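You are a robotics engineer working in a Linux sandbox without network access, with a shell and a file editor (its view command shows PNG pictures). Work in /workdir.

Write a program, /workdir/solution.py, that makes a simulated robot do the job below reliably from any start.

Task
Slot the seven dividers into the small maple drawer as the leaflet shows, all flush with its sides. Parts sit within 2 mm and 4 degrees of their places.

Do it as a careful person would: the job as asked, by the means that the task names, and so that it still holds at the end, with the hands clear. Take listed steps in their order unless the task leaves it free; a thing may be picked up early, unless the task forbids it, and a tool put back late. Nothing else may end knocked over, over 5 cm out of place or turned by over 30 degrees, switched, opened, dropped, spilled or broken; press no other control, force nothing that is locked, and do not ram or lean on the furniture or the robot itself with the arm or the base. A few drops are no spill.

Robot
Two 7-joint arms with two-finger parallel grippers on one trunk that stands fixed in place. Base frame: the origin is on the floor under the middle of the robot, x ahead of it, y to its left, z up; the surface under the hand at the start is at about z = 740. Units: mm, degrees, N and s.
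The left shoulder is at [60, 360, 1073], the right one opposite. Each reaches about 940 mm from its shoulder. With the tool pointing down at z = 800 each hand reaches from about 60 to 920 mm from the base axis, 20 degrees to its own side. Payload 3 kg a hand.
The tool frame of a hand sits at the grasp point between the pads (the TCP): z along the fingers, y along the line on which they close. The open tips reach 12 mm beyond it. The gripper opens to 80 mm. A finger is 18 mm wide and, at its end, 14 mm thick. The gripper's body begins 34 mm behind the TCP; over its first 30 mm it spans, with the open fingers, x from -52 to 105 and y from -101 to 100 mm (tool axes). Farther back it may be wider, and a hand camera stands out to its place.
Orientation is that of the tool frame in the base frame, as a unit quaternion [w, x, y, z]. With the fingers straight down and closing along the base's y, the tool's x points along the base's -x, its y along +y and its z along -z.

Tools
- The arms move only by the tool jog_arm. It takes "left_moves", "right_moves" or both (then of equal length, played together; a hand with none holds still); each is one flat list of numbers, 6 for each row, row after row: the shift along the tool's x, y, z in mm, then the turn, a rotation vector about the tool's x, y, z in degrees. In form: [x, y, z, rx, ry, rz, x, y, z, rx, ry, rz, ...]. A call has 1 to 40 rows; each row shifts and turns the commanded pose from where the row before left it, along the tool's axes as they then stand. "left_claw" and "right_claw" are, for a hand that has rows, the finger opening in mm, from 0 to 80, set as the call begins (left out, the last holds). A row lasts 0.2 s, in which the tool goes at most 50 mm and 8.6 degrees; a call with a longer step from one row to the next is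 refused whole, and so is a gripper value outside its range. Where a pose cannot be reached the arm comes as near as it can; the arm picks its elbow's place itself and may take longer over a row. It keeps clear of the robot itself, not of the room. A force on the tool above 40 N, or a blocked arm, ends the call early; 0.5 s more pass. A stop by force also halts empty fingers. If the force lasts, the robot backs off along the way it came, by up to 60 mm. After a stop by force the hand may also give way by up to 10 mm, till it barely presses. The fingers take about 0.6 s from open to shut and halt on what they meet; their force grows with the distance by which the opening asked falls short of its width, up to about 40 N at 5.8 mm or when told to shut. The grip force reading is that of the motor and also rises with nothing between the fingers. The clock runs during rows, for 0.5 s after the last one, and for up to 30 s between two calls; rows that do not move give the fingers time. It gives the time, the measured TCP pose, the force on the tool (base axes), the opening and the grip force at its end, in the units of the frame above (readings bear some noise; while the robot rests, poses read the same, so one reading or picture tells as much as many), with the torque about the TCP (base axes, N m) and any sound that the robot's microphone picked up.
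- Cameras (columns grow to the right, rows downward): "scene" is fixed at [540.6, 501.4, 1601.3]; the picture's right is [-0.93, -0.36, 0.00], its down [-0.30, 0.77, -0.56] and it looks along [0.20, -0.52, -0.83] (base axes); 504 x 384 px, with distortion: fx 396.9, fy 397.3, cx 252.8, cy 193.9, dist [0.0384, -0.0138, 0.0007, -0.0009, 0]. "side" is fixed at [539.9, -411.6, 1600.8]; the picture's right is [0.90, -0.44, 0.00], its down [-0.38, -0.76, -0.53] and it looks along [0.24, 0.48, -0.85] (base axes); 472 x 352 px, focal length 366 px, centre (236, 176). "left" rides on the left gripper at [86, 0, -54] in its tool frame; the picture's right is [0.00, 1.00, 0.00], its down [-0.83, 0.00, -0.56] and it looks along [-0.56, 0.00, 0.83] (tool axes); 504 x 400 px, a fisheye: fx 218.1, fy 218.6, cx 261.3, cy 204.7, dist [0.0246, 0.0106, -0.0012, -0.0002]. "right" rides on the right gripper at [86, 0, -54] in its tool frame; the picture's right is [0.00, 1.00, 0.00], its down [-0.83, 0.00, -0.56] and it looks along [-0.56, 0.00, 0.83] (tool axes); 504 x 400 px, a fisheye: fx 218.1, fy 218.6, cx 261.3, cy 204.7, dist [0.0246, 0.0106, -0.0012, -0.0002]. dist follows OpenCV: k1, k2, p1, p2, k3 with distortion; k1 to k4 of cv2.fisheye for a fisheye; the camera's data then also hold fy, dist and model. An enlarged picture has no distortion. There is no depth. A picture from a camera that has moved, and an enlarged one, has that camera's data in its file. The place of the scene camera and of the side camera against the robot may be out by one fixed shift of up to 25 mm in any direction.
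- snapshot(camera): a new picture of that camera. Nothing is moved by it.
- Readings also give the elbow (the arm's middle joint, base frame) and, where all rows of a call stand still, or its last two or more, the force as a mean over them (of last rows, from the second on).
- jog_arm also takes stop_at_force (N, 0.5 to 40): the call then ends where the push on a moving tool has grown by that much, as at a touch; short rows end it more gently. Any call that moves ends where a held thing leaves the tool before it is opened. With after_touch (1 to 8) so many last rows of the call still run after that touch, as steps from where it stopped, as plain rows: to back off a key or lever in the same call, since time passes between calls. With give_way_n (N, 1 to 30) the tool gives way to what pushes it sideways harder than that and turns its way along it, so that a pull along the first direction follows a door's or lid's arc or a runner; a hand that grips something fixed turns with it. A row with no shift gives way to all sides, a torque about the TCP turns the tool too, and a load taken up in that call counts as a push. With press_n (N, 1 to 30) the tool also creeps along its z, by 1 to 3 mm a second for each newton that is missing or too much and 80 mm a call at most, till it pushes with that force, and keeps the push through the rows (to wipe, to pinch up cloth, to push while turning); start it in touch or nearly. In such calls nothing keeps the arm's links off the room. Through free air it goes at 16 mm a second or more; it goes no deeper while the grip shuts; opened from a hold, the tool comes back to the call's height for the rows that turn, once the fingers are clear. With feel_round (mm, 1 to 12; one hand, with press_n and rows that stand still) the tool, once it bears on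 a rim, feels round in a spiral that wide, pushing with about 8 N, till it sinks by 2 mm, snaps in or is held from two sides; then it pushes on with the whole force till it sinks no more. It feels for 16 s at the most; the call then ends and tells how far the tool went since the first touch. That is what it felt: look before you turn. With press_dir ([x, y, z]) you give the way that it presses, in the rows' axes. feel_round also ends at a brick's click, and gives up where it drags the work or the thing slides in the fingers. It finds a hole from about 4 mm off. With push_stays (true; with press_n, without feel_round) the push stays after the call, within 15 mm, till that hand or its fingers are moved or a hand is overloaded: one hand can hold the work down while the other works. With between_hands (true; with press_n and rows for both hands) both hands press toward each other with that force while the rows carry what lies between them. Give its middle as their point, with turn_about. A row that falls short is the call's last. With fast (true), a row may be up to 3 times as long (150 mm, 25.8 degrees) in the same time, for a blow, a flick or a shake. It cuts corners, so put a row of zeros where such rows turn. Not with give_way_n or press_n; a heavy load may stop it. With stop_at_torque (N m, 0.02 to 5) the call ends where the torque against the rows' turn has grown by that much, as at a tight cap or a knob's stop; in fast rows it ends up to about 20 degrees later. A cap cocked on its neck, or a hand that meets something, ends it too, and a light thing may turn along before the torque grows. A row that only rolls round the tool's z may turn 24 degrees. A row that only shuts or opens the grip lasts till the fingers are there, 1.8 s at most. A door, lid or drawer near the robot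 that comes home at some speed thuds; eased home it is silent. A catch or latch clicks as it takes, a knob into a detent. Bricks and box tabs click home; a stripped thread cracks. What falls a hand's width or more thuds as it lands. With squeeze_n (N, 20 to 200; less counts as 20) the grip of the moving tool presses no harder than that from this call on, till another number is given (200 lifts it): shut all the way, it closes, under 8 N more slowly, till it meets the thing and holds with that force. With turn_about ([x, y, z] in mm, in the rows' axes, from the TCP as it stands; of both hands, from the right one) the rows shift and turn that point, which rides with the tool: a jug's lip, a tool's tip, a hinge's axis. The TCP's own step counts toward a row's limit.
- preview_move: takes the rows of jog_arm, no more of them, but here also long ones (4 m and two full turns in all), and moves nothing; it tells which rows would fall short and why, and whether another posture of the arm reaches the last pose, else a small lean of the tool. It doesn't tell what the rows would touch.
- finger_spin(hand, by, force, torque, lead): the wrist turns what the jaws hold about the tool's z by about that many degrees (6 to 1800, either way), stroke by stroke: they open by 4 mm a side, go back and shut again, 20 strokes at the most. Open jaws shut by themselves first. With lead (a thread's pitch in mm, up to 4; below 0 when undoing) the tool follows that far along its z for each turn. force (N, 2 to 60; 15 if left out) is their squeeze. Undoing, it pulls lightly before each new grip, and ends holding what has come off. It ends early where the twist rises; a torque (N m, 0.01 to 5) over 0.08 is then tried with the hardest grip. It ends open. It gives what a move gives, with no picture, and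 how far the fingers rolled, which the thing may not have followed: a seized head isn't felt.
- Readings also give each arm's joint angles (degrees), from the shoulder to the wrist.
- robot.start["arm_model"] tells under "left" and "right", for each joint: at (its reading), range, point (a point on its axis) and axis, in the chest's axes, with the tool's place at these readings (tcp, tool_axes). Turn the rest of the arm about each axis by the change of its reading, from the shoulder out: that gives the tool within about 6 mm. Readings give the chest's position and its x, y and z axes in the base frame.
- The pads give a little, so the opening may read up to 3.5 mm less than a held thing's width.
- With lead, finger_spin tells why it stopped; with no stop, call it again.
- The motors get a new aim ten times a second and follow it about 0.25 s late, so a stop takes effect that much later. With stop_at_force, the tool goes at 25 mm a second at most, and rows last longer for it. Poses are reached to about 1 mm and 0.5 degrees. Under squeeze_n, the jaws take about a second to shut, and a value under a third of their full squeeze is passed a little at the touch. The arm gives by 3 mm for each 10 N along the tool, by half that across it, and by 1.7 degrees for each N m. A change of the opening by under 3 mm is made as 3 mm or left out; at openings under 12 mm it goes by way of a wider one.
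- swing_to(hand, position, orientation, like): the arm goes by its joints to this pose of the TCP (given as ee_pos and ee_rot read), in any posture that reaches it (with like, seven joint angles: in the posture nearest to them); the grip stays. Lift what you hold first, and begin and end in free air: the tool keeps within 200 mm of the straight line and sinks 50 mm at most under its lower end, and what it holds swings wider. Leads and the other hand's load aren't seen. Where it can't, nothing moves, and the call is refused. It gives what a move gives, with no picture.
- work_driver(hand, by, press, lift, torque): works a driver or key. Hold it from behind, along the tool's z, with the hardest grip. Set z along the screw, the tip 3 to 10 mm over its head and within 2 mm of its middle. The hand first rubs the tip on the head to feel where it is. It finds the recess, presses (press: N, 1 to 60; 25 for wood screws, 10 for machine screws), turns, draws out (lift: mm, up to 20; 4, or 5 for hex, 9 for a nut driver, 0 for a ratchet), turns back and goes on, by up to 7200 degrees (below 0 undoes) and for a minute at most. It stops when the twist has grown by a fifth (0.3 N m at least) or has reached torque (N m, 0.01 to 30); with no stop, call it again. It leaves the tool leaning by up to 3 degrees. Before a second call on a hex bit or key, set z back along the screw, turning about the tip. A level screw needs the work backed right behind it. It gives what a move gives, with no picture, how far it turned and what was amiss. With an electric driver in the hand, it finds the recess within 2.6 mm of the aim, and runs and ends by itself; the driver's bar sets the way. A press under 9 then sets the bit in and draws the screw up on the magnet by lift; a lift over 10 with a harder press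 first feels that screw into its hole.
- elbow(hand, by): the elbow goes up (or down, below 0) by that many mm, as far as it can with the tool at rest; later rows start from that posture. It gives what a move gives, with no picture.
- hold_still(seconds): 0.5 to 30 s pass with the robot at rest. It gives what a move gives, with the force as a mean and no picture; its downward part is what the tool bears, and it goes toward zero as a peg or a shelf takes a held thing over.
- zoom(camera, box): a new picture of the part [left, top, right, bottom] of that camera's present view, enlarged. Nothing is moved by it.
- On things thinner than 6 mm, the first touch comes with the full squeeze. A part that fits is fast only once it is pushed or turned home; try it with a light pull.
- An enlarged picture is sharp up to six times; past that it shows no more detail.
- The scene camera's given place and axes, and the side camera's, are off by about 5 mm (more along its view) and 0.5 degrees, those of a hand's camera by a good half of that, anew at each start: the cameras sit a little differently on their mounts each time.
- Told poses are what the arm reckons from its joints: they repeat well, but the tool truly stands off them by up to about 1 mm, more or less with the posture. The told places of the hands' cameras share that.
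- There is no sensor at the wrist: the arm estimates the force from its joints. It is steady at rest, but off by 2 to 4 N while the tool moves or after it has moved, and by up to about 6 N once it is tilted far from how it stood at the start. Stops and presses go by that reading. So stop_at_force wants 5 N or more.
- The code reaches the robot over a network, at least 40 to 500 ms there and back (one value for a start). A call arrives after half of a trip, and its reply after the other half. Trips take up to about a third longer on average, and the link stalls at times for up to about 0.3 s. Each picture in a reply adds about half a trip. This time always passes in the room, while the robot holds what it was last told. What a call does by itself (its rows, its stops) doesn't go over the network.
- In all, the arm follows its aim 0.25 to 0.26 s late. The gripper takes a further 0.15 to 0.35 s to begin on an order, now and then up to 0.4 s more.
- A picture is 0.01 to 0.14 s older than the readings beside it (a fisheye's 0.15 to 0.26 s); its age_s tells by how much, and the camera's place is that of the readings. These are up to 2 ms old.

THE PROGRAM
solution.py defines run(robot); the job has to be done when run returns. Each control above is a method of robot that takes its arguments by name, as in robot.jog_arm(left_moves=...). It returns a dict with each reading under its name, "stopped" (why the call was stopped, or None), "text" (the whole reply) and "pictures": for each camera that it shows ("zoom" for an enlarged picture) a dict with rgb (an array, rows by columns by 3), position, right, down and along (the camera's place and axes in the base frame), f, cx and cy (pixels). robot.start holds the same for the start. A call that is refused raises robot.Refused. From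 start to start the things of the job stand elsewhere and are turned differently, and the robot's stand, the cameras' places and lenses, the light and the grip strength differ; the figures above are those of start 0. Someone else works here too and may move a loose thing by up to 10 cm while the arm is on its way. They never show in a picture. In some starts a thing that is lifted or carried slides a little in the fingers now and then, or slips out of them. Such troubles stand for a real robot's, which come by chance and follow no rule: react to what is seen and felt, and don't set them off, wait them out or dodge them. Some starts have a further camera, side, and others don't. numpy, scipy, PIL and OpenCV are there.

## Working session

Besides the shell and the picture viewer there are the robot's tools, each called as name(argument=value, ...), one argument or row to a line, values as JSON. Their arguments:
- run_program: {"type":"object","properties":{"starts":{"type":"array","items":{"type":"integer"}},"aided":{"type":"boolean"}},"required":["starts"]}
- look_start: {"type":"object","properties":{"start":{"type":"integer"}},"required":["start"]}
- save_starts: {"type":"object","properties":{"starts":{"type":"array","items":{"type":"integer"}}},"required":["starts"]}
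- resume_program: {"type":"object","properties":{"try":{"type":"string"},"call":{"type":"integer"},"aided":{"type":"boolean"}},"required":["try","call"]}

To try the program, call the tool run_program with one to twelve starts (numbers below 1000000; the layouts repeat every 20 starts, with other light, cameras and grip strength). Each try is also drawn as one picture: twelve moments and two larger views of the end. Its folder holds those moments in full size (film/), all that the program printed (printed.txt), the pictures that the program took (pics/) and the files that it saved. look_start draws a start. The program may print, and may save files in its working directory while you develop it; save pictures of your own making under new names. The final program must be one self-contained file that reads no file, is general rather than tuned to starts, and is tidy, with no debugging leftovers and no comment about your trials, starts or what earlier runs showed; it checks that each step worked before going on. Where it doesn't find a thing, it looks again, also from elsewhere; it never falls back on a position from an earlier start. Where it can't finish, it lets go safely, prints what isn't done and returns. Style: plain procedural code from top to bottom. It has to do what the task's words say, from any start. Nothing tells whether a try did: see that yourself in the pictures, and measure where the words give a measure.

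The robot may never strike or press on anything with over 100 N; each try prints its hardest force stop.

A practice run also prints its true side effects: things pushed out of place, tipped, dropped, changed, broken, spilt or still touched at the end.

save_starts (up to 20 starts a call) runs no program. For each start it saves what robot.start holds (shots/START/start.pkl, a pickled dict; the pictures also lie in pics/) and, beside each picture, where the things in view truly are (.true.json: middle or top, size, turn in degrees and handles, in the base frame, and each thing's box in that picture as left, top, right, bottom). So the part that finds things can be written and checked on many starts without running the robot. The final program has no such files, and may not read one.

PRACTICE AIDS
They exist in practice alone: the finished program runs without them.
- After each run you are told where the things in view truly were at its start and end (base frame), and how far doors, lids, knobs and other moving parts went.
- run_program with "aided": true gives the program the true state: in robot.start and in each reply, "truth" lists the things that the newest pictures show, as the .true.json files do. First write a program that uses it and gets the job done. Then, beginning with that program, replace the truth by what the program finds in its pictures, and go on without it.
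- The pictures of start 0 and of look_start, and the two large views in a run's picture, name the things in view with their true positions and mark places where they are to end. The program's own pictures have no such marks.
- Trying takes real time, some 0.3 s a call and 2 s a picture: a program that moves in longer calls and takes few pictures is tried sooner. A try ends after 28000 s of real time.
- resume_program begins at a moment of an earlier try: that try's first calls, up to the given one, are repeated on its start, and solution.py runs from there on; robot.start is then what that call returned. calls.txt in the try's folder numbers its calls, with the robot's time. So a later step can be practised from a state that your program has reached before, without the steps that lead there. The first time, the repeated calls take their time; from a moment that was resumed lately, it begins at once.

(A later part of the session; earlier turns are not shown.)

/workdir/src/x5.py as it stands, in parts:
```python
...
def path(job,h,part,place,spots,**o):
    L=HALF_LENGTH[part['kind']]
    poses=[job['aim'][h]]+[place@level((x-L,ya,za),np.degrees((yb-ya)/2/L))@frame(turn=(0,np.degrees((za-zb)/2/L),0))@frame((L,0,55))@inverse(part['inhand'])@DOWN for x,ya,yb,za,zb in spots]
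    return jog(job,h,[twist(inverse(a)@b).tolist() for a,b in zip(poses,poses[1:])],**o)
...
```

```bash
cd /workdir; cat > t_calls.py <<'E'
import sys, glob, json, os
for d in sys.argv[1:]:
    L = [l.split() for l in open(f'{d}/calls.txt')]
    s = ''.join({'jog_arm': 'j', 'snapshot': 'S', 'zoom': 'z', 'swing_to': 'W'}.get(l[3], '?') for l in L if len(l) > 3)
    print(os.path.basename(d), s)
E
python t_calls.py runs/030_start{133,132,134,137,140,141,142,143}; ls runs/030_start134/pics | wc -l
```

```text
030_start133 jjSjSjSjSjSjSjjSjSjSjSjSjSjjSzjjjjjjSzjSzjSzjSzjjjjSzjSzjjjjjjSzjSzjSzjjSzjjjjSzjjSzjjjjjjSzjSzjSzjjSzjjjjSzjjSzjjjjjjSzjSzjSzjjSzjjjjSzjSzjjjjjjSzjSzjSzjSzjjjjSzjjSzjjjjjjSzjSzjSzjSzjjjjSzjjSzjjjjjjSzjSzjSzjSzjjjjSzj
030_start132 jjSjSjSjSjSjSjjSjSjSjSjSjSjjSzjjjjjjSzjSzjSzjSzjjjjSzjjSzjjjjjjSzjSzjSzjjSzjjjjSzjjSzjjjjjjSzjSzjSzjjSzjjjjSzjSjjjjjSjjSzjjjjjjSzjSzjSzjjSzjjjjSzjjSzjjjjjjSzjSzjSzjSzjjjjSzjWjSzjjjjjjSzjSzjSzjSzjjjjSzjjSzjjjjjjSzjSzjSzjSzjjjjSzjjSjjjjjSj
030_start134 jjSjSjSjSjSjSjjSjSjSjSjSjSjjSjjjjjjSjSzjjjjjjSzjSzjSzjSzjjjjSzjSzjjjjjjSzjSzjSzjjSzjjjjSzjjSzjjjjjjSzjSzjSzjjSzjjjjSzjSzjjjjjjSzjSzjSzjjSzjjjjSzjjSzjjjjjjSzjSzjSzjSzjjjjSzjjSzjjjjjjSzjSzjSzjSzjjjjSzjSzjjjjjjjjSjSjSjSjSjjjjjjjSjSjSjSjSjjjjjjjjjjjjSSjjjjjSSjjjjjSSjjjjjjjjjjSjSjSjSjSjjjjjjjjjjjSSjjjjjjjjjSzjSzjSzjSzjjjjSzjSjjjjjjSj
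030_start137 jjSjSjSjSjSjSjjSjSjSjSjSjSjjSjjjjjjSjSzjjjjjjSzjSzjSzjSzjjjjSzjSzjjjjjjSzjSzjSzjjSzjjjjSzjjSzjjjjjjSzjjjjSjSjSjSjSjjjjjjjjjSzjSzjSzjjSzjjjjSzjSzjjjjjjSzjSzjSzjjSzjjjjSzjjSzjjjjjjSzjSzjSzjSzjjjjSzjjSzjjjjjjSzjSzjSzjSzjjjjSzjSzjjjjjjSzjSzjSzjSzjjjjSzjjSjjjjjSj
030_start140 jjSjSjSjSjSjSjjSjSjSjSjSjSjjSjjjjjjSjSzjjjjjjSzjSzjSzjSzjjjjSzjSzjjjjjjSzjSzjSzjjSzjjjjSzjjSzjjjjjjSzjSzjSzjjSzjjjjSzjSzjjjjjjSzjSzjSzjjSzjjjjSzjjSzjjjjjjSzjSzjSzjSzjjjjSzjjSzjjjjjjSzjSzjSzjSzjjjjSzjSzjjjjjjSzjjjjjjjjSjSjSjSjSjjjjjjjjjSzjSzjSzjSzjjjjSzjjSjjjjjjSj
030_start141 jjSjSjSjSjSjSjjSjSjSjSjSjSjjSzjjjjjjSzjSzjSzjSzjjjjSzjSzjjjjjjjjSjSjSjSjSjjjjjjjjjSzjSzjSzjjSzjjjjSzjjSzjjjjjjSzjSzjSzjjSzjjjjSzjSzjjjjjjSzjSzjSzjjSzjjjjSzjjSzjjjjjjSzjSzjSzjSzjjjjSzjjSzjjjjjjSzjSzjSzjSzjjjjSzjSzjjjjjjSzjSzjSzjSzjjjjSzj
030_start142 jjSjSjSjSjSjSjjSjSjSjSjSjSjSjjjjjSjjSzjjjjjjSzjSzjSzjSzjjjjSzjSzjjjjjjSzjSzjSzjjSzjjjjSzjjSzjjjjjjSzjSzjSzjjSzjjjjSzjSzjjjjjjSzjSzjSzjjSzjjjjSzjjSzjjjjjjSzjSzjSzjSzjjjjSzjjSzjjjjjjSzjSzjSzjSzjjjjSzjSzjjjjjjSzjSzjSzjSzjjjjSzjSjjjjjSj
030_start143 jjSjSjSjSjSjSjjSjSjSjSjSjSjjSjjjjjSjSzjjjjjjSzjSzjSzjSzjjjjSzjSzjjjjjjSzjSzjSzjjSzjjjjSzjjSzjjjjjjSzjSzjSzjjSzjjjjSzjSzjjjjjjSzjSzjSzjjSzjjjjSzjjSzjjjjjjSzjSzjSzjSzjjjjSzjjSzjjjjjjSzjSzjSzjSzjjjjSzjSzjjjjjjSzjSzjSzjSzjjjjSzjjSjjjjjSj
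254
```

run_program(
  starts=[144,145,146,147,148,149,150,151],
)

```text
start 144: the program ran to its end; ended at 450 s after 217 calls; force stops 0; side effects: none; picture: runs/031_start144/film.png
truly, at the start (base frame, mm): small maple drawer middle [591.0, 137.0, 782.0], turned -86.0 degrees; cross divider middle [595.0, 369.0, 773.0], turned 6.0 degrees; long divider middle [590.0, 424.0, 773.0], turned 6.0 degrees; long divider middle [595.0, -123.0, 773.0], turned -5.0 degrees; cross divider middle [600.0, -68.0, 773.0], turned -5.0 degrees; short divider middle [524.0, 472.0, 773.0], turned 6.0 degrees; short divider middle [531.0, -173.0, 773.0], turned -5.0 degrees; short divider middle [650.0, -183.0, 773.0], turned -5.0 degrees; left divider board middle [590.0, 424.0, 751.0], turned -84.0 degrees; right divider board middle [595.0, -123.0, 751.0], turned -95.0 degrees
truly, at the end (base frame, mm): 
All seven dividers are in.

start 145: the program ran to its end; ended at 586 s after 283 calls; force stops 0; side effects: none; picture: runs/031_start145/film.png
truly, at the start (base frame, mm): small maple drawer middle [698.0, 51.0, 782.0], turned -87.0 degrees; cross divider middle [694.0, 259.0, 773.0], turned -1.0 degrees; long divider middle [694.0, 314.0, 773.0], turned -1.0 degrees; long divider middle [688.0, -209.0, 773.0], turned -3.0 degrees; cross divider middle [691.0, -154.0, 773.0], turned -3.0 degrees; short divider middle [635.0, 369.0, 773.0], turned -1.0 degrees; short divider middle [625.0, -260.0, 773.0], turned -3.0 degrees; short divider middle [745.0, -267.0, 773.0], turned -3.0 degrees; left divider board middle [694.0, 314.0, 751.0], turned -91.0 degrees; right divider board middle [688.0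, -209.0, 751.0], turned -93.0 degrees
truly, at the end (base frame, mm): 
All seven dividers are in.

start 146: the program ran to its end; ended at 479 s after 233 calls; force stops 0; side effects: none; picture: runs/031_start146/film.png
truly, at the start (base frame, mm): small maple drawer middle [737.0, 89.0, 782.0], turned -94.0 degrees; cross divider middle [728.0, 318.0, 773.0], turned 1.0 degrees; long divider middle [727.0, 373.0, 773.0], turned 1.0 degrees; long divider middle [745.0, -165.0, 773.0], turned 0.0 degrees; cross divider middle [745.0, -110.0, 773.0], turned 0.0 degrees; short divider middle [666.0, 427.0, 773.0], turned 1.0 degrees; short divider middle [685.0, -220.0, 773.0], turned 0.0 degrees; short divider middle [805.0, -220.0, 773.0], turned 0.0 degrees; right divider board middle [745.0, -165.0, 751.0], turned -90.0 degrees; left divider board middle [727.0, 373.0, 751.0], turned -89.0 degrees
truly, at the end (base frame, mm): small maple drawer middle [724.0, 89.0, 782.0], turned -93.0 degrees; cross divider middle [796.0, 85.0, 775.0], turned -93.0 degrees; long divider middle [748.0, 133.0, 775.0], turned -3.0 degrees; long divider middle [743.0, 43.0, 775.0], turned -4.0 degrees; cross divider middle [694.0, 91.0, 775.0], turned 86.0 degrees; short divider middle [751.0, 171.0, 775.0], turned -93.0 degrees; short divider middle [834.0, 83.0, 775.0], turned -4.0 degrees; short divider middle [741.0, 6.0, 775.0], turned 86.0 degrees; left divider board middle [727.0, 373.0, 751.0], turned -89.0 degrees
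All seven dividers are in.

start 147: the program ran to its end; ended at 557 s after 233 calls; force stops 0; side effects: none; picture: runs/031_start147/film.png
truly, at the start (base frame, mm): small maple drawer middle [681.0, 166.0, 782.0], turned -94.0 degrees; cross divider middle [695.0, 360.0, 773.0], turned 0.0 degrees; long divider middle [695.0, 415.0, 773.0], turned 0.0 degrees; long divider middle [696.0, -115.0, 773.0], turned -3.0 degrees; cross divider middle [699.0, -61.0, 773.0], turned -3.0 degrees; short divider middle [635.0, 470.0, 773.0], turned 0.0 degrees; short divider middle [634.0, -167.0, 773.0], turned -3.0 degrees; short divider middle [754.0, -173.0, 773.0], turned -3.0 degrees; right divider board middle [696.0, -115.0, 751.0], turned -93.0 degrees; left divider board middle [695.0, 415.0, 751.0], turned -90.0 degrees
truly, at the end (base frame, mm): small maple drawer middle [664.0, 166.0, 782.0], turned -94.0 degrees; cross divider middle [737.0, 162.0, 775.0], turned -94.0 degrees; long divider middle [689.0, 210.0, 775.0], turned -4.0 degrees; long divider middle [683.0, 120.0, 775.0], turned -4.0 degrees; cross divider middle [635.0, 168.0, 775.0], turned -94.0 degrees; short divider middle [774.0, 160.0, 775.0], turned -4.0 degrees; short divider middle [691.0, 247.0, 775.0], turned -94.0 degrees; short divider middle [681.0, 83.0, 775.0], turned 86.0 degrees; left divider board middle [695.0, 415.0, 751.0], turned -90.0 degrees
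All seven dividers are in.

start 148: the program ran to its end; ended at 688 s after 301 calls; force stops 0; side effects: none; picture: runs/031_start148/film.png
truly, at the start (base frame, mm): small maple drawer middle [751.0, -41.0, 782.0], turned -177.0 degrees; cross divider middle [795.0, 160.0, 773.0], turned 0.0 degrees; long divider middle [795.0, 215.0, 773.0], turned 0.0 degrees; long divider middle [781.0, -307.0, 773.0], turned 0.0 degrees; cross divider middle [782.0, -252.0, 773.0], turned 0.0 degrees; short divider middle [735.0, 270.0, 773.0], turned 0.0 degrees; short divider middle [721.0, -361.0, 773.0], turned 0.0 degrees; short divider middle [841.0, -362.0, 773.0], turned 0.0 degrees; left divider board middle [795.0, 215.0, 751.0], turned -90.0 degrees
truly, at the end (base frame, mm): small maple drawer middle [737.0, -43.0, 782.0], turned -179.0 degrees; cross divider middle [739.0, -116.0, 775.0], turned 1.0 degrees; long divider middle [782.0, -64.0, 775.0], turned -89.0 degrees; long divider middle [692.0, -65.0, 775.0], turned -89.0 degrees; cross divider middle [736.0, -14.0, 775.0], turned 1.0 degrees; short divider middle [655.0, -67.0, 775.0], turned 1.0 degrees; short divider middle [820.0, -63.0, 775.0], turned 2.0 degrees; short divider middle [739.0, -152.0, 775.0], turned 91.0 degrees
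All seven dividers are in.

start 149: the program ran to its end; ended at 521 s after 235 calls; force stops 0; side effects: none; picture: runs/031_start149/film.png
truly, at the start (base frame, mm): small maple drawer middle [688.0, 45.0, 782.0], turned -98.0 degrees; cross divider middle [694.0, 264.0, 773.0], turned 0.0 degrees; long divider middle [693.0, 319.0, 773.0], turned 0.0 degrees; long divider middle [693.0, -220.0, 773.0], turned 2.0 degrees; cross divider middle [691.0, -165.0, 773.0], turned 2.0 degrees; short divider middle [633.0, 374.0, 773.0], turned 0.0 degrees; short divider middle [635.0, -277.0, 773.0], turned 2.0 degrees; short divider middle [755.0, -273.0, 773.0], turned 2.0 degrees; right divider board middle [693.0, -220.0, 751.0], turned -88.0 degrees; left divider board middle [693.0, 319.0, 751.0], turned -90.0 degrees
truly, at the end (base frame, mm): small maple drawer middle [673.0, 47.0, 782.0], turned -98.0 degrees; cross divider middle [744.0, 37.0, 775.0], turned -98.0 degrees; long divider middle [700.0, 89.0, 775.0], turned -8.0 degrees; long divider middle [688.0, 0.0, 775.0], turned -8.0 degrees; cross divider middle [644.0, 51.0, 775.0], turned 82.0 degrees; short divider middle [705.0, 126.0, 775.0], turned -98.0 degrees; short divider middle [782.0, 32.0, 775.0], turned -8.0 degrees; short divider middle [683.0, -38.0, 775.0], turned 82.0 degrees; left divider board middle [693.0, 319.0, 751.0], turned -90.0 degrees
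All seven dividers are in.

start 150: the program ran to its end; ended at 558 s after 280 calls; force stops 0; side effects: none; picture: runs/031_start150/film.png
truly, at the start (base frame, mm): small maple drawer middle [757.0, 58.0, 782.0], turned -90.0 degrees; cross divider middle [736.0, 254.0, 773.0], turned 4.0 degrees; long divider middle [733.0, 309.0, 773.0], turned 4.0 degrees; long divider middle [725.0, -187.0, 773.0], turned 0.0 degrees; cross divider middle [726.0, -132.0, 773.0], turned 0.0 degrees; short divider middle [669.0, 360.0, 773.0], turned 4.0 degrees; short divider middle [665.0, -242.0, 773.0], turned 0.0 degrees; short divider middle [785.0, -243.0, 773.0], turned 0.0 degrees; right divider board middle [725.0, -187.0, 751.0], turned -90.0 degrees; left divider board middle [733.0, 309.0, 751.0], turned -86.0 degrees
truly, at the end (base frame, mm): small maple drawer middle [743.0, 57.0, 782.0], turned -90.0 degrees; cross divider middle [815.0, 56.0, 775.0], turned -90.0 degrees; long divider middle [764.0, 101.0, 775.0], turned 0.0 degrees; long divider middle [764.0, 11.0, 775.0], turned 0.0 degrees; cross divider middle [713.0, 57.0, 775.0], turned 90.0 degrees; short divider middle [764.0, 139.0, 775.0], turned -90.0 degrees; short divider middle [853.0, 56.0, 775.0], turned 0.0 degrees; short divider middle [764.0, -25.0, 775.0], turned 90.0 degrees; left divider board middle [733.0, 309.0, 751.0], turned -86.0 degrees
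All seven dividers are in.

start 151: the program ran to its end; ended at 479 s after 235 calls; force stops 0; side effects: none; picture: runs/031_start151/film.png
truly, at the start (base frame, mm): small maple drawer middle [690.0, 32.0, 782.0], turned -87.0 degrees; cross divider middle [678.0, 234.0, 773.0], turned 1.0 degrees; long divider middle [677.0, 289.0, 773.0], turned 1.0 degrees; long divider middle [695.0, -215.0, 773.0], turned 0.0 degrees; cross divider middle [695.0, -160.0, 773.0], turned 0.0 degrees; short divider middle [616.0, 343.0, 773.0], turned 1.0 degrees; short divider middle [635.0, -270.0, 773.0], turned 0.0 degrees; short divider middle [755.0, -270.0, 773.0], turned 0.0 degrees; left divider board middle [677.0, 289.0, 751.0], turned -89.0 degrees; right divider board middle [695.0, -215.0, 751.0], turned -90.0 degrees
truly, at the end (base frame, mm): small maple drawer middle [673.0, 27.0, 782.0], turned -87.0 degrees; cross divider middle [746.0, 30.0, 775.0], turned -87.0 degrees; long divider middle [693.0, 73.0, 775.0], turned 3.0 degrees; long divider middle [697.0, -17.0, 775.0], turned 3.0 degrees; cross divider middle [644.0, 26.0, 775.0], turned 93.0 degrees; short divider middle [692.0, 111.0, 775.0], turned -87.0 degrees; short divider middle [783.0, 32.0, 775.0], turned 3.0 degrees; short divider middle [699.0, -54.0, 775.0], turned 93.0 degrees; left divider board middle [677.0, 289.0, 751.0], turned -89.0 degrees
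All seven dividers are in.
```

```bash
cd /workdir; md5sum solution.py runs/031_start151/solution.py runs/030_start132/solution.py; python t_calls.py runs/031_start{145,148,150}; python t_calls.py runs/03[01]_start* | python -c "
import sys,re
for l in sys.stdin:
    n,s=l.split(); body=s[27:]; print(n, 'searches', len(re.findall('jSjSjSjSjS',body)), 'hand-over looks', body.count('SS'))"; ls runs/030_start141/pics | sed -n '1,200p' | grep png | tr '\n' ' ' | cut -c1-900
```

```text
697dcdb1264765ad71c1983a0ea6ee93  solution.py
697dcdb1264765ad71c1983a0ea6ee93  runs/031_start151/solution.py
697dcdb1264765ad71c1983a0ea6ee93  runs/030_start132/solution.py
031_start145 jjSjSjSjSjSjSjjSjSjSjSjSjSjjSzjjjjjjSzjSzjSzjSzjjjjSzjSzjjjjjjSzjSzjSzjjSzjjjjSzjjSzjjjjjjSzjSzjSzjjSzjjjjSzjSzjjjjjjSzjSzjSzjjSzjjjjSzjjSzjjjjjjjjSjSjSjSjSjjjjjjjjjSzjjjjjjjjSjSjSjSjSjjjjjjjjjSzjSzjSzjSzjjjjSzjjSzjjjjjjSzjSzjSzjSzjjjjSzjjSjjjjjSjjSzjjjjjjSzjSzjSzjSzjjjjSzjjSjjjjjSj
031_start148 jjSjSjSjSjSjSjjSjSjSjSjSjSjSjjjjjSjjSzjjjjjjjjSjSjSjSjSjjjjjjjjjSzjSzjSzjSzjjjjSzjSzjjjjjjSzjjjjjjjjSjSjSjSjSjjjjjjjjjjSjSjSjSjSjjjjjjjjjSzjSzjSzjSzjSzjjjjSzjjSzjjjjjjSzjSzjSzjjSzjjjjSzjSzjjjjjjSzjSzjSzjjSzjjjjSzjSzjjjjjjSzjSzjSzjSzjjjjSzjjSzjjjjjjSzjSzjSzjSzjjjjSzjjSzjjjjjjSzjSzjSzjSzjjjjSzjSjjjjjSj
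031_start150 jjSjSjSjSjSjSjjSjSjSjSjSjSjjSjjjjjSjSzjjjjjjSzjSzjSzjSzjjjjSzjSzjjjjjjSzjSzjSzjjSzjjjjSzjjSzjjjjjjSzjSzjSzjjSzjjjjSzjSzjjjjjjSzjSzjSzjjSzjjjjSzjjSzjjjjjjSzjjjjjjjjSjSjSjSjSjjjjjjjjjSzjSzjSzjSzjjjjSzjjSzjjjjjjjSjSjSjSjSjjjjjjjjjSzjSzjSzjSzjjjjSzjSzjjjjjjSzjSzjSzjSzjjjjSzjjSjjjjjSj
030_start132 searches 0 hand-over looks 0
030_start133 searches 0 hand-over looks 0
030_start134 searches 3 hand-over looks 4
030_start135 searches 0 hand-over looks 0
030_start136 searches 0 hand-over looks 0
030_start137 searches 1 hand-over looks 0
030_start138 searches 0 hand-over looks 0
030_start139 searches 0 hand-over looks 0
030_start140 searches 1 hand-over looks 0
030_start141 searches 1 hand-over looks 0
030_start142 searches 0 hand-over looks 0
030_start143 searches 0 hand-over looks 0
031_start144 searches 0 hand-over looks 0
031_start145 searches 2 hand-over looks 0
031_start146 searches 0 hand-over looks 0
031_start147 searches 0 hand-over looks 0
031_start148 searches 3 hand-over looks 0
031_start149 searches 0 hand-over looks 0
031_start150 searches 2 hand-over looks 0
031_start151 searches 0 hand-over looks 0
000_left.png 000_right.png 000_scene.png 000_side.png 004_left.png 007_left.png 010_left.png 013_left.png 016_left.png 019_left.png 023_right.png 026_right.png 029_right.png 032_right.png 035_right.png 038_right.png 042_left.png 043_zoom.png 053_left.png 054_zoom.png 057_left.png 058_zoom.png 061_left.png 062_zoom.png 065_left.png 066_zoom.png 072_left.png 073_zoom.png 076_left.png 077_zoom.png 087_left.png 090_left.png 092_left.png 095_left.png 097_left.png 109_left.png 111_zoom.png 113_left.png 114_zoom.png 117_left.png 118_zoom.png 122_left.png 123_zoom.png 128_left.png 129_zoom.png 133_right.png 134_zoom.png 142_right.png 143_zoom.png 145_right.png 146_zoom.png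 149_right.png 150_zoom.png 154_right.png 155_zoom.png 160_right.png 161_zoom.png 164_right.png 165_zoom.png 172_right.png 174_zoom.png 176_right.png 177_zoom.png 179_right.png 180_zoom.png 184_right.png 185_zoom.png 191_right.
```

View /workdir/runs/031_start144/film.png

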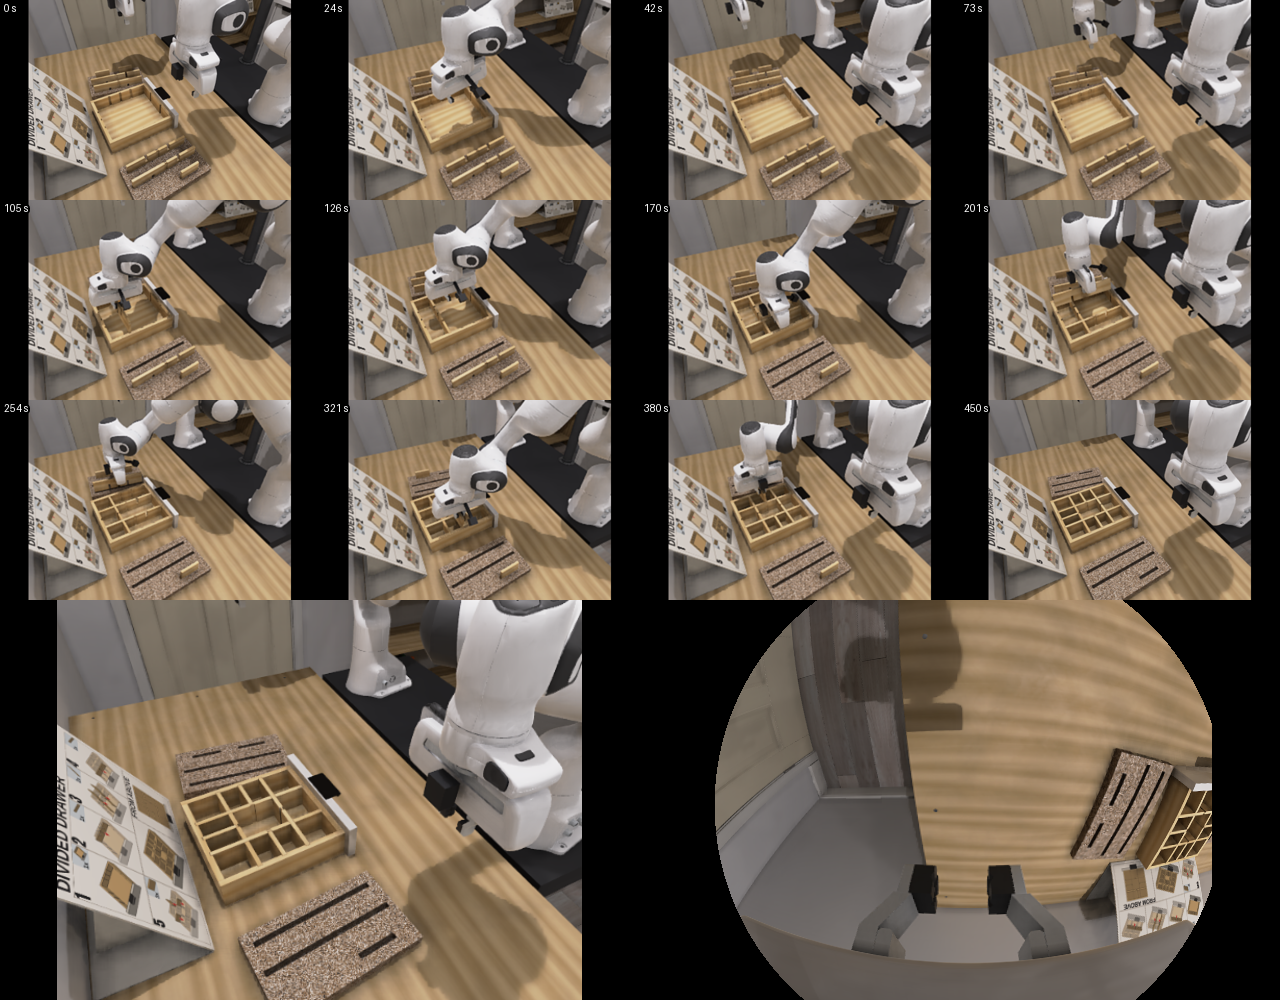

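View /workdir/runs/031_start145/film.png

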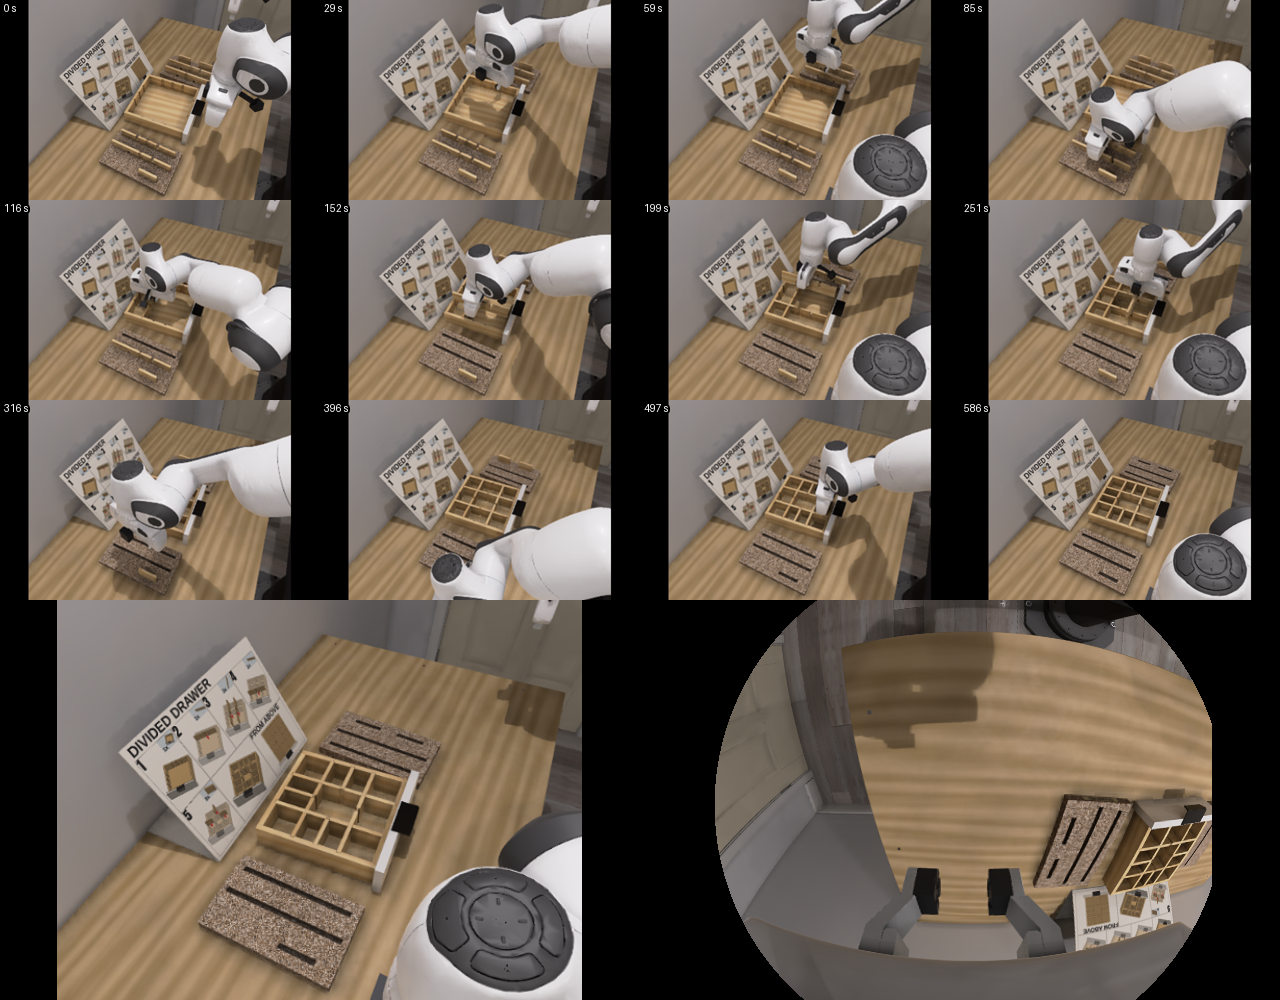

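```bash
cd /workdir; cat > t_srch.py <<'E'
import glob, re, cv2, numpy as np, os
rows = []
for d in sorted(glob.glob('runs/03[01]_start*')):
    L = [l.split() for l in open(f'{d}/calls.txt')]; L = [l for l in L if len(l) > 3]
    s = ''.join({'jog_arm': 'j', 'snapshot': 'S', 'zoom': 'z', 'swing_to': 'W'}.get(l[3], '?') for l in L)
    P = [p for p in sorted(glob.glob(f'{d}/pics/*.png')) if not os.path.basename(p).startswith('000')]
    shots = [i for i, c in enumerate(s) if c in 'Sz']
    assert len(P) == len(shots), (d, len(P), len(shots))
    for m in re.finditer('jSjSjSjSjS', s[27:]):
        k = shots.index(27 + m.start() + 1); b = k - 1
        while s[shots[b]] == 'z': b -= 1
        pair = []
        for i, tag in ((b, 'before'), (k, 'search')):
            im = cv2.imread(P[i])[20:380, 60:460].copy(); cv2.putText(im, f'{d[-3:]} {tag} {L[shots[i]][1]}s', (4, 18), 0, .6, (0, 255, 255), 2); pair.append(im)
        rows.append(np.hstack(pair))
while len(rows) % 2: rows.append(np.zeros_like(rows[0]))
R = [np.hstack(rows[i:i + 2]) for i in range(0, len(rows), 2)]
cv2.imwrite('tmp/s1.png', np.vstack(R[:4])); cv2.imwrite('tmp/s2.png', np.vstack(R[4:])); print(len(rows))
E
python t_srch.py
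```

```text
14
```

View /workdir/tmp/s1.png

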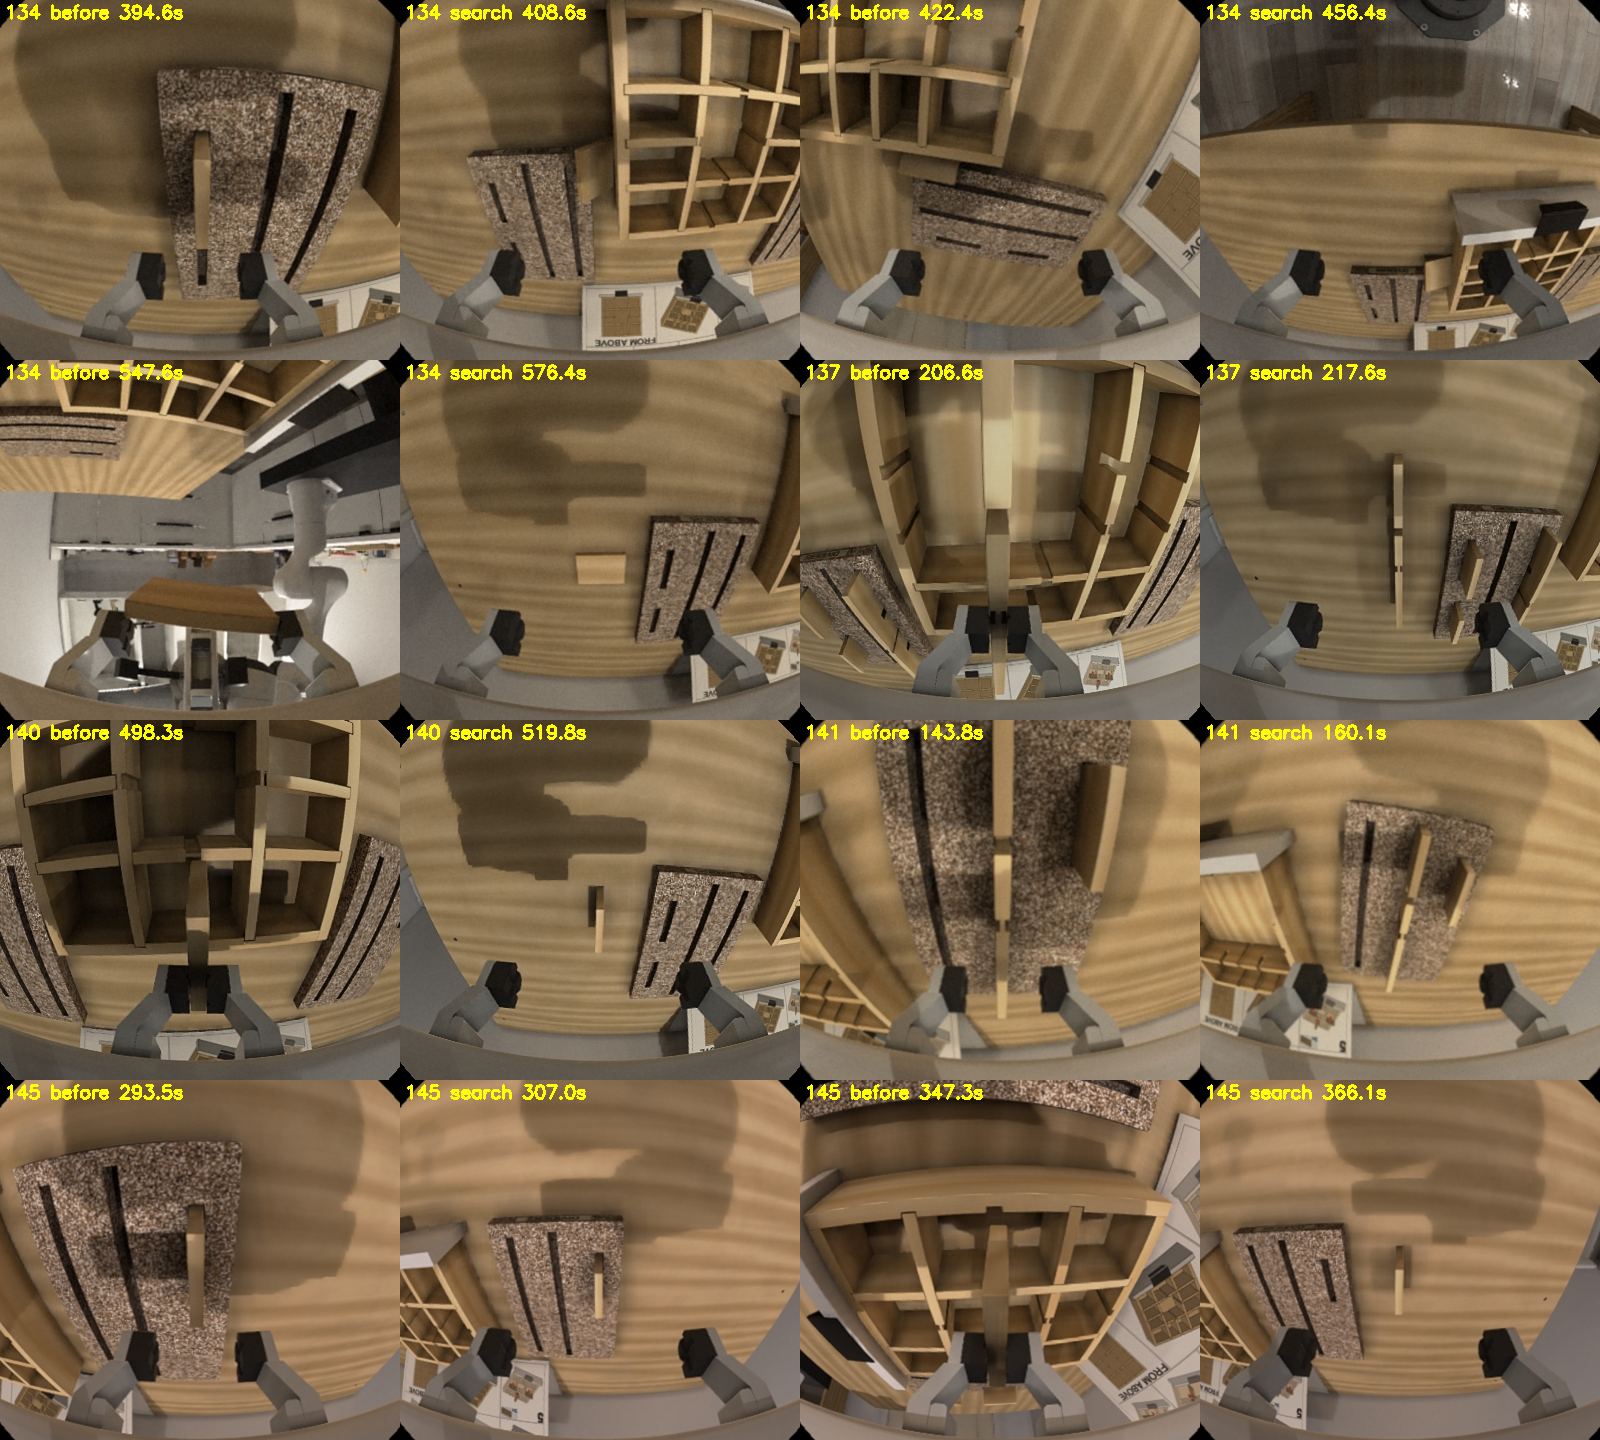

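View /workdir/tmp/s2.png

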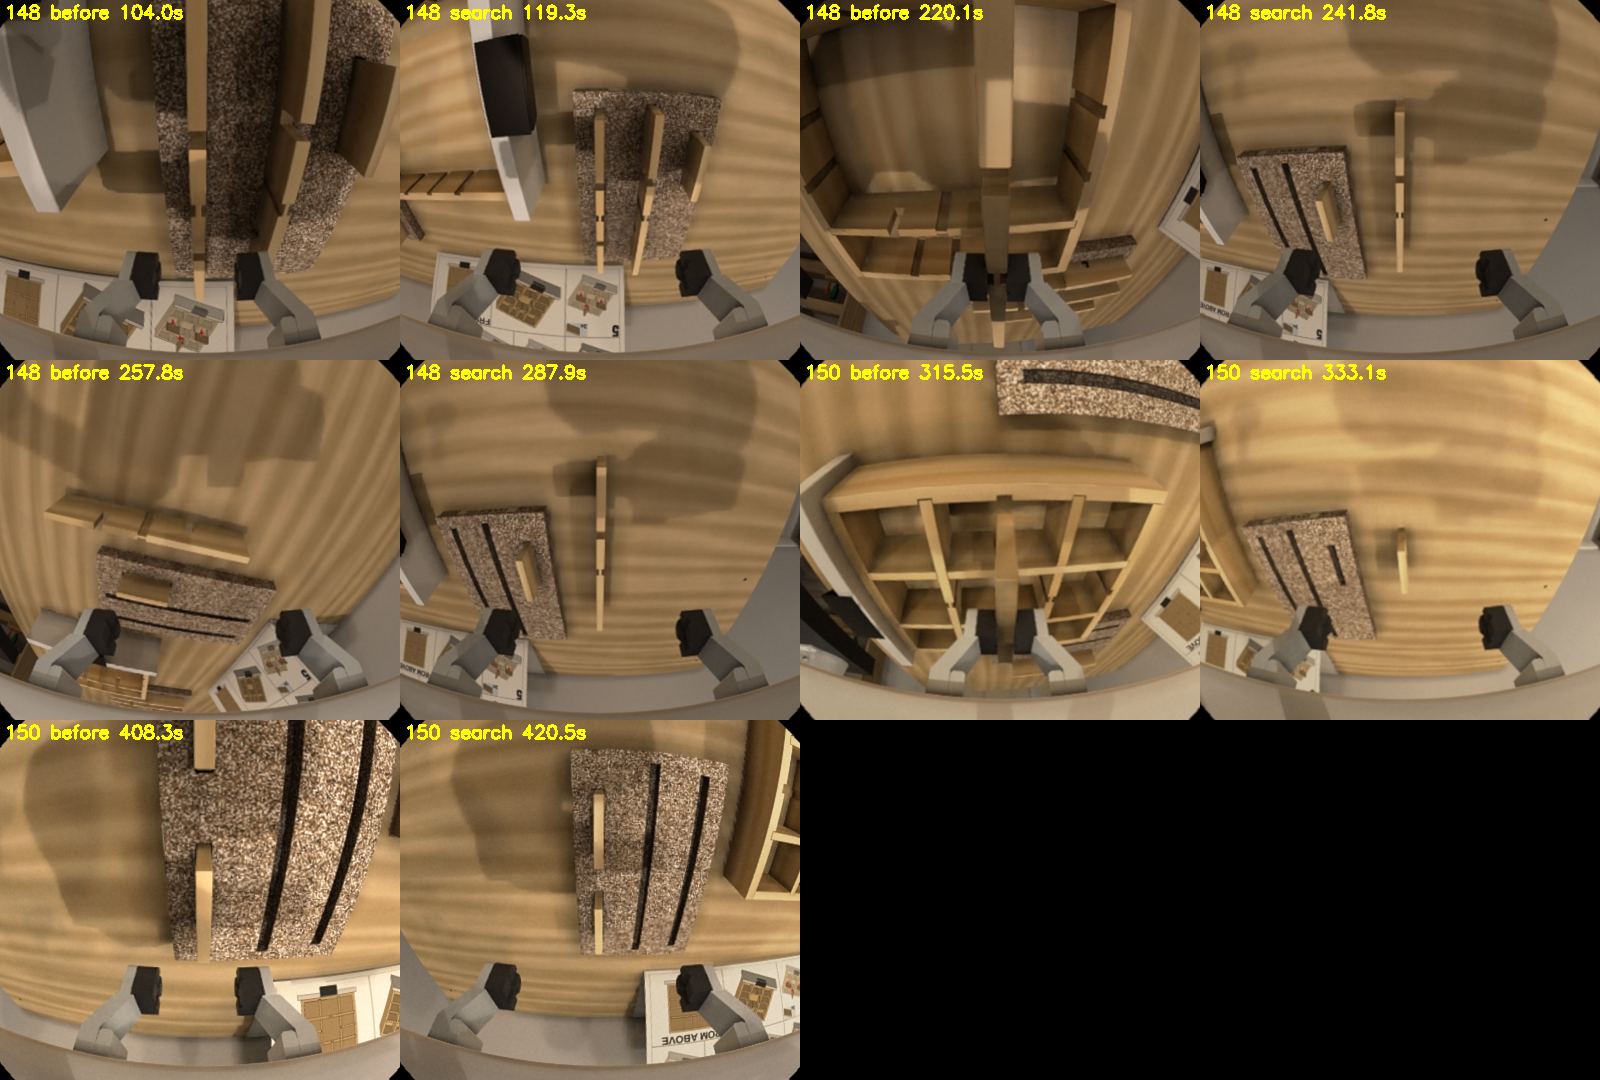

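```bash
cd /workdir; cp solution.py tmp/solution_final.py; cat > solution.py <<'E'
def run(robot):
    robot.snapshot(camera="scene")
E
for d in 030_start134 030_start142 030_start143 031_start144 031_start145; do echo $d $(tail -1 runs/$d/calls.txt); done
```

```text
030_start134 330 694.1 s jog_arm
030_start142 232 484.9 s jog_arm
030_start143 233 484.6 s jog_arm
031_start144 217 449.4 s jog_arm
031_start145 283 585.8 s jog_arm
```

resume_program(
  try="030_start134",
  call=330,
)

```text
start 134: the program ran to its end; ended at 694 s after 1 calls; force stops 0; side effects: none; picture: runs/032_start134/film.png
truly, at the start (base frame, mm): small maple drawer middle [794.0, 33.0, 782.0], turned -86.0 degrees; cross divider middle [791.0, 255.0, 773.0], turned 0.0 degrees; long divider middle [792.0, 310.0, 773.0], turned 0.0 degrees; long divider middle [795.0, -215.0, 773.0], turned 0.0 degrees; cross divider middle [795.0, -160.0, 773.0], turned 0.0 degrees; short divider middle [732.0, 365.0, 773.0], turned 0.0 degrees; short divider middle [735.0, -270.0, 773.0], turned 0.0 degrees; short divider middle [855.0, -270.0, 773.0], turned 0.0 degrees; left divider board middle [792.0, 310.0, 751.0], turned -90.0 degrees
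truly, at the end (base frame, mm):
```

resume_program(
  try="030_start142",
  call=232,
)

```text
start 142: the program ran to its end; ended at 485 s after 1 calls; force stops 0; side effects: none; picture: runs/033_start142/film.png
truly, at the start (base frame, mm): small maple drawer middle [681.0, -29.0, 782.0], turned -90.0 degrees; cross divider middle [695.0, 160.0, 773.0], turned 0.0 degrees; long divider middle [695.0, 215.0, 773.0], turned 0.0 degrees; long divider middle [685.0, -288.0, 773.0], turned -2.0 degrees; cross divider middle [687.0, -233.0, 773.0], turned -2.0 degrees; short divider middle [635.0, 270.0, 773.0], turned 0.0 degrees; short divider middle [623.0, -341.0, 773.0], turned -2.0 degrees; short divider middle [743.0, -346.0, 773.0], turned -2.0 degrees; left divider board middle [695.0, 215.0, 751.0], turned -90.0 degrees; right divider board middle [685.0, -288.0, 751.0], turned -92.0 degrees
truly, at the end (base frame, mm):
```

resume_program(
  try="030_start143",
  call=233,
)

```text
start 143: the program ran to its end; ended at 485 s after 1 calls; force stops 0; side effects: none; picture: runs/034_start143/film.png
truly, at the start (base frame, mm): small maple drawer middle [734.0, 67.0, 782.0], turned -91.0 degrees; cross divider middle [742.0, 261.0, 773.0], turned -1.0 degrees; long divider middle [743.0, 316.0, 773.0], turned -1.0 degrees; long divider middle [736.0, -216.0, 773.0], turned -5.0 degrees; cross divider middle [741.0, -161.0, 773.0], turned -5.0 degrees; short divider middle [684.0, 372.0, 773.0], turned -1.0 degrees; short divider middle [671.0, -265.0, 773.0], turned -5.0 degrees; short divider middle [791.0, -277.0, 773.0], turned -5.0 degrees; left divider board middle [743.0, 316.0, 751.0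], turned -91.0 degrees; right divider board middle [736.0, -216.0, 751.0], turned -95.0 degrees
truly, at the end (base frame, mm):
```

resume_program(
  try="031_start144",
  call=217,
)

```text
start 144: the program ran to its end; ended at 450 s after 1 calls; force stops 0; side effects: none; picture: runs/035_start144/film.png
truly, at the start (base frame, mm): small maple drawer middle [591.0, 137.0, 782.0], turned -86.0 degrees; cross divider middle [595.0, 369.0, 773.0], turned 6.0 degrees; long divider middle [590.0, 424.0, 773.0], turned 6.0 degrees; long divider middle [595.0, -123.0, 773.0], turned -5.0 degrees; cross divider middle [600.0, -68.0, 773.0], turned -5.0 degrees; short divider middle [524.0, 472.0, 773.0], turned 6.0 degrees; short divider middle [531.0, -173.0, 773.0], turned -5.0 degrees; short divider middle [650.0, -183.0, 773.0], turned -5.0 degrees; left divider board middle [590.0, 424.0, 751.0], turned -84.0 degrees; right divider board middle [595.0, -123.0, 751.0], turned -95.0 degrees
truly, at the end (base frame, mm):
```

resume_program(
  try="031_start145",
  call=283,
)

```text
start 145: the program ran to its end; ended at 586 s after 1 calls; force stops 0; side effects: none; picture: runs/036_start145/film.png
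truly, at the start (base frame, mm): small maple drawer middle [698.0, 51.0, 782.0], turned -87.0 degrees; cross divider middle [694.0, 259.0, 773.0], turned -1.0 degrees; long divider middle [694.0, 314.0, 773.0], turned -1.0 degrees; long divider middle [688.0, -209.0, 773.0], turned -3.0 degrees; cross divider middle [691.0, -154.0, 773.0], turned -3.0 degrees; short divider middle [635.0, 369.0, 773.0], turned -1.0 degrees; short divider middle [625.0, -260.0, 773.0], turned -3.0 degrees; short divider middle [745.0, -267.0, 773.0], turned -3.0 degrees; left divider board middle [694.0, 314.0, 751.0], turned -91.0 degrees; right divider board middle [688.0, -209.0, 751.0], turned -93.0 degrees
truly, at the end (base frame, mm):
```

```bash
cd /workdir; cp tmp/solution_final.py solution.py; md5sum solution.py runs/031_start151/solution.py; wc -l solution.py
```

```text
697dcdb1264765ad71c1983a0ea6ee93  solution.py
697dcdb1264765ad71c1983a0ea6ee93  runs/031_start151/solution.py
1548 solution.py
```

```bash
cd /workdir; cat > t_meas.py <<'E'
import numpy as np
T = {
132: ((676,84,94), [(604,79,775,-86),(651,127,775,-176),(658,38,775,-176),(705,86,775,94),(649,165,775,-86),(660,1,775,94),(567,77,775,4)]),
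133: ((641,119,-91), [(713,118,775,-91),(663,164,775,-1),(662,74,775,-1),(611,120,775,-91),(750,118,775,-1),(664,202,775,-91),(661,37,775,89)]),
135: ((588,99,-92), [(660,96,775,-92),(611,143,775,-2),(608,53,775,-2),(558,100,775,88),(697,95,775,-2),(613,180,775,-92),(606,16,775,88)]),
136: ((582,147,-84), [(654,154,775,-84),(599,194,775,6),(608,104,775,6),(553,144,775,-84),(691,158,775,6),(596,231,775,-85),(612,67,775,96)]),
137: ((725,87,-94), [(797,82,775,-94),(750,130,775,-4),(743,40,775,-4),(696,89,775,86),(752,168,775,-94),(835,79,775,-4),(741,3,775,85)]),
138: ((602,116,-89), [(675,118,775,-89),(623,162,775,1),(625,72,775,1),(573,116,775,-89),(712,118,775,1),(622,199,775,-89),(626,35,775,91)]),
139: ((600,-12,-88), [(673,-10,775,-88),(621,34,775,2),(623,-56,776,2),(571,-13,775,92),(619,71,775,-88),(710,-9,775,2),(625,-94,775,92)]),
140: ((785,35,-88), [(857,38,775,-88),(804,81,775,2),(808,-9,775,2),(756,34,775,92),(804,119,775,-87),(895,40,775,2),(810,-46,775,92)]),
141: ((584,-71,-90), [(657,-72,775,-90),(606,-26,775,0),(606,-116,775,-1),(555,-71,775,90),(606,12,775,-91),(694,-72,775,0),(605,-153,775,89)]),
146: ((724,89,-93), [(796,85,775,-93),(748,133,775,-3),(743,43,775,-4),(694,91,775,86),(751,171,775,-93),(834,83,775,-4),(741,6,775,86)]),
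147: ((664,166,-94), [(737,162,775,-94),(689,210,775,-4),(683,120,775,-4),(635,168,775,-94),(774,160,775,-4),(691,247,775,-94),(681,83,775,86)]),
148: ((737,-43,-179), [(739,-116,775,1),(782,-64,775,-89),(692,-65,775,-89),(736,-14,775,1),(655,-67,775,1),(820,-63,775,2),(739,-152,775,91)]),
149: ((673,47,-98), [(744,37,775,-98),(700,89,775,-8),(688,0,775,-8),(644,51,775,82),(705,126,775,-98),(782,32,775,-8),(683,-38,775,82)]),
150: ((743,57,-90), [(815,56,775,-90),(764,101,775,0),(764,11,775,0),(713,57,775,90),(764,139,775,-90),(853,56,775,0),(764,-25,775,90)]),
151: ((673,27,-87), [(746,30,775,-87),(693,73,775,3),(697,-17,775,3),(644,26,775,93),(692,111,775,-87),(783,32,775,3),(699,-54,775,93)]),
}
S = np.array([(51,0,90),(-51,0,90),(0,45,0),(0,-45,0),(0,82.25,90),(0,-82.25,90),(88.25,0,0)])
def check(n, d, P):
    a = np.radians(d[2] + 90); R = np.array([[np.cos(a), -np.sin(a)], [np.sin(a), np.cos(a)]]); P = np.array(P, float)
    q = (P[:, :2] - d[:2]) @ R - (21.5, 0); k = np.linalg.norm(q[:, None] - S[:, :2], axis=2).argmin(1)
    print(n, 'seats', len(set(k)), 'xy %.1f' % np.linalg.norm(q - S[k, :2], axis=1).max(), 'z', P[:, 2].min(), P[:, 2].max(), 'turn %.0f' % abs((P[:, 3] - d[2] - 90 - S[k, 2] + 90) % 180 - 90).max())
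if __name__ == '__main__':
    for n, (d, P) in T.items(): check(n, d, P)
E
python t_meas.py; cmp solution.py tmp/solution_final.py && cat > solution.py <<'E'
def run(robot):
    for thing in robot.snapshot(camera="scene").get("truth") or []:
        print({k: v for k, v in thing.items() if k in ("name", "middle", "turn", "turned", "turn_deg")} or thing)
E
```

```text
132 seats 7 xy 0.8 z 775.0 775.0 turn 0
133 seats 7 xy 1.2 z 775.0 775.0 turn 0
135 seats 7 xy 0.8 z 775.0 775.0 turn 0
136 seats 7 xy 1.2 z 775.0 775.0 turn 1
137 seats 7 xy 0.7 z 775.0 775.0 turn 1
138 seats 7 xy 1.4 z 775.0 775.0 turn 0
139 seats 7 xy 1.1 z 775.0 776.0 turn 0
140 seats 7 xy 1.2 z 775.0 775.0 turn 1
141 seats 7 xy 1.1 z 775.0 775.0 turn 1
146 seats 7 xy 1.6 z 775.0 775.0 turn 1
147 seats 7 xy 1.7 z 775.0 775.0 turn 0
148 seats 7 xy 1.1 z 775.0 775.0 turn 1
149 seats 7 xy 0.9 z 775.0 775.0 turn 0
150 seats 7 xy 1.1 z 775.0 775.0 turn 0
151 seats 7 xy 2.0 z 775.0 775.0 turn 0
```

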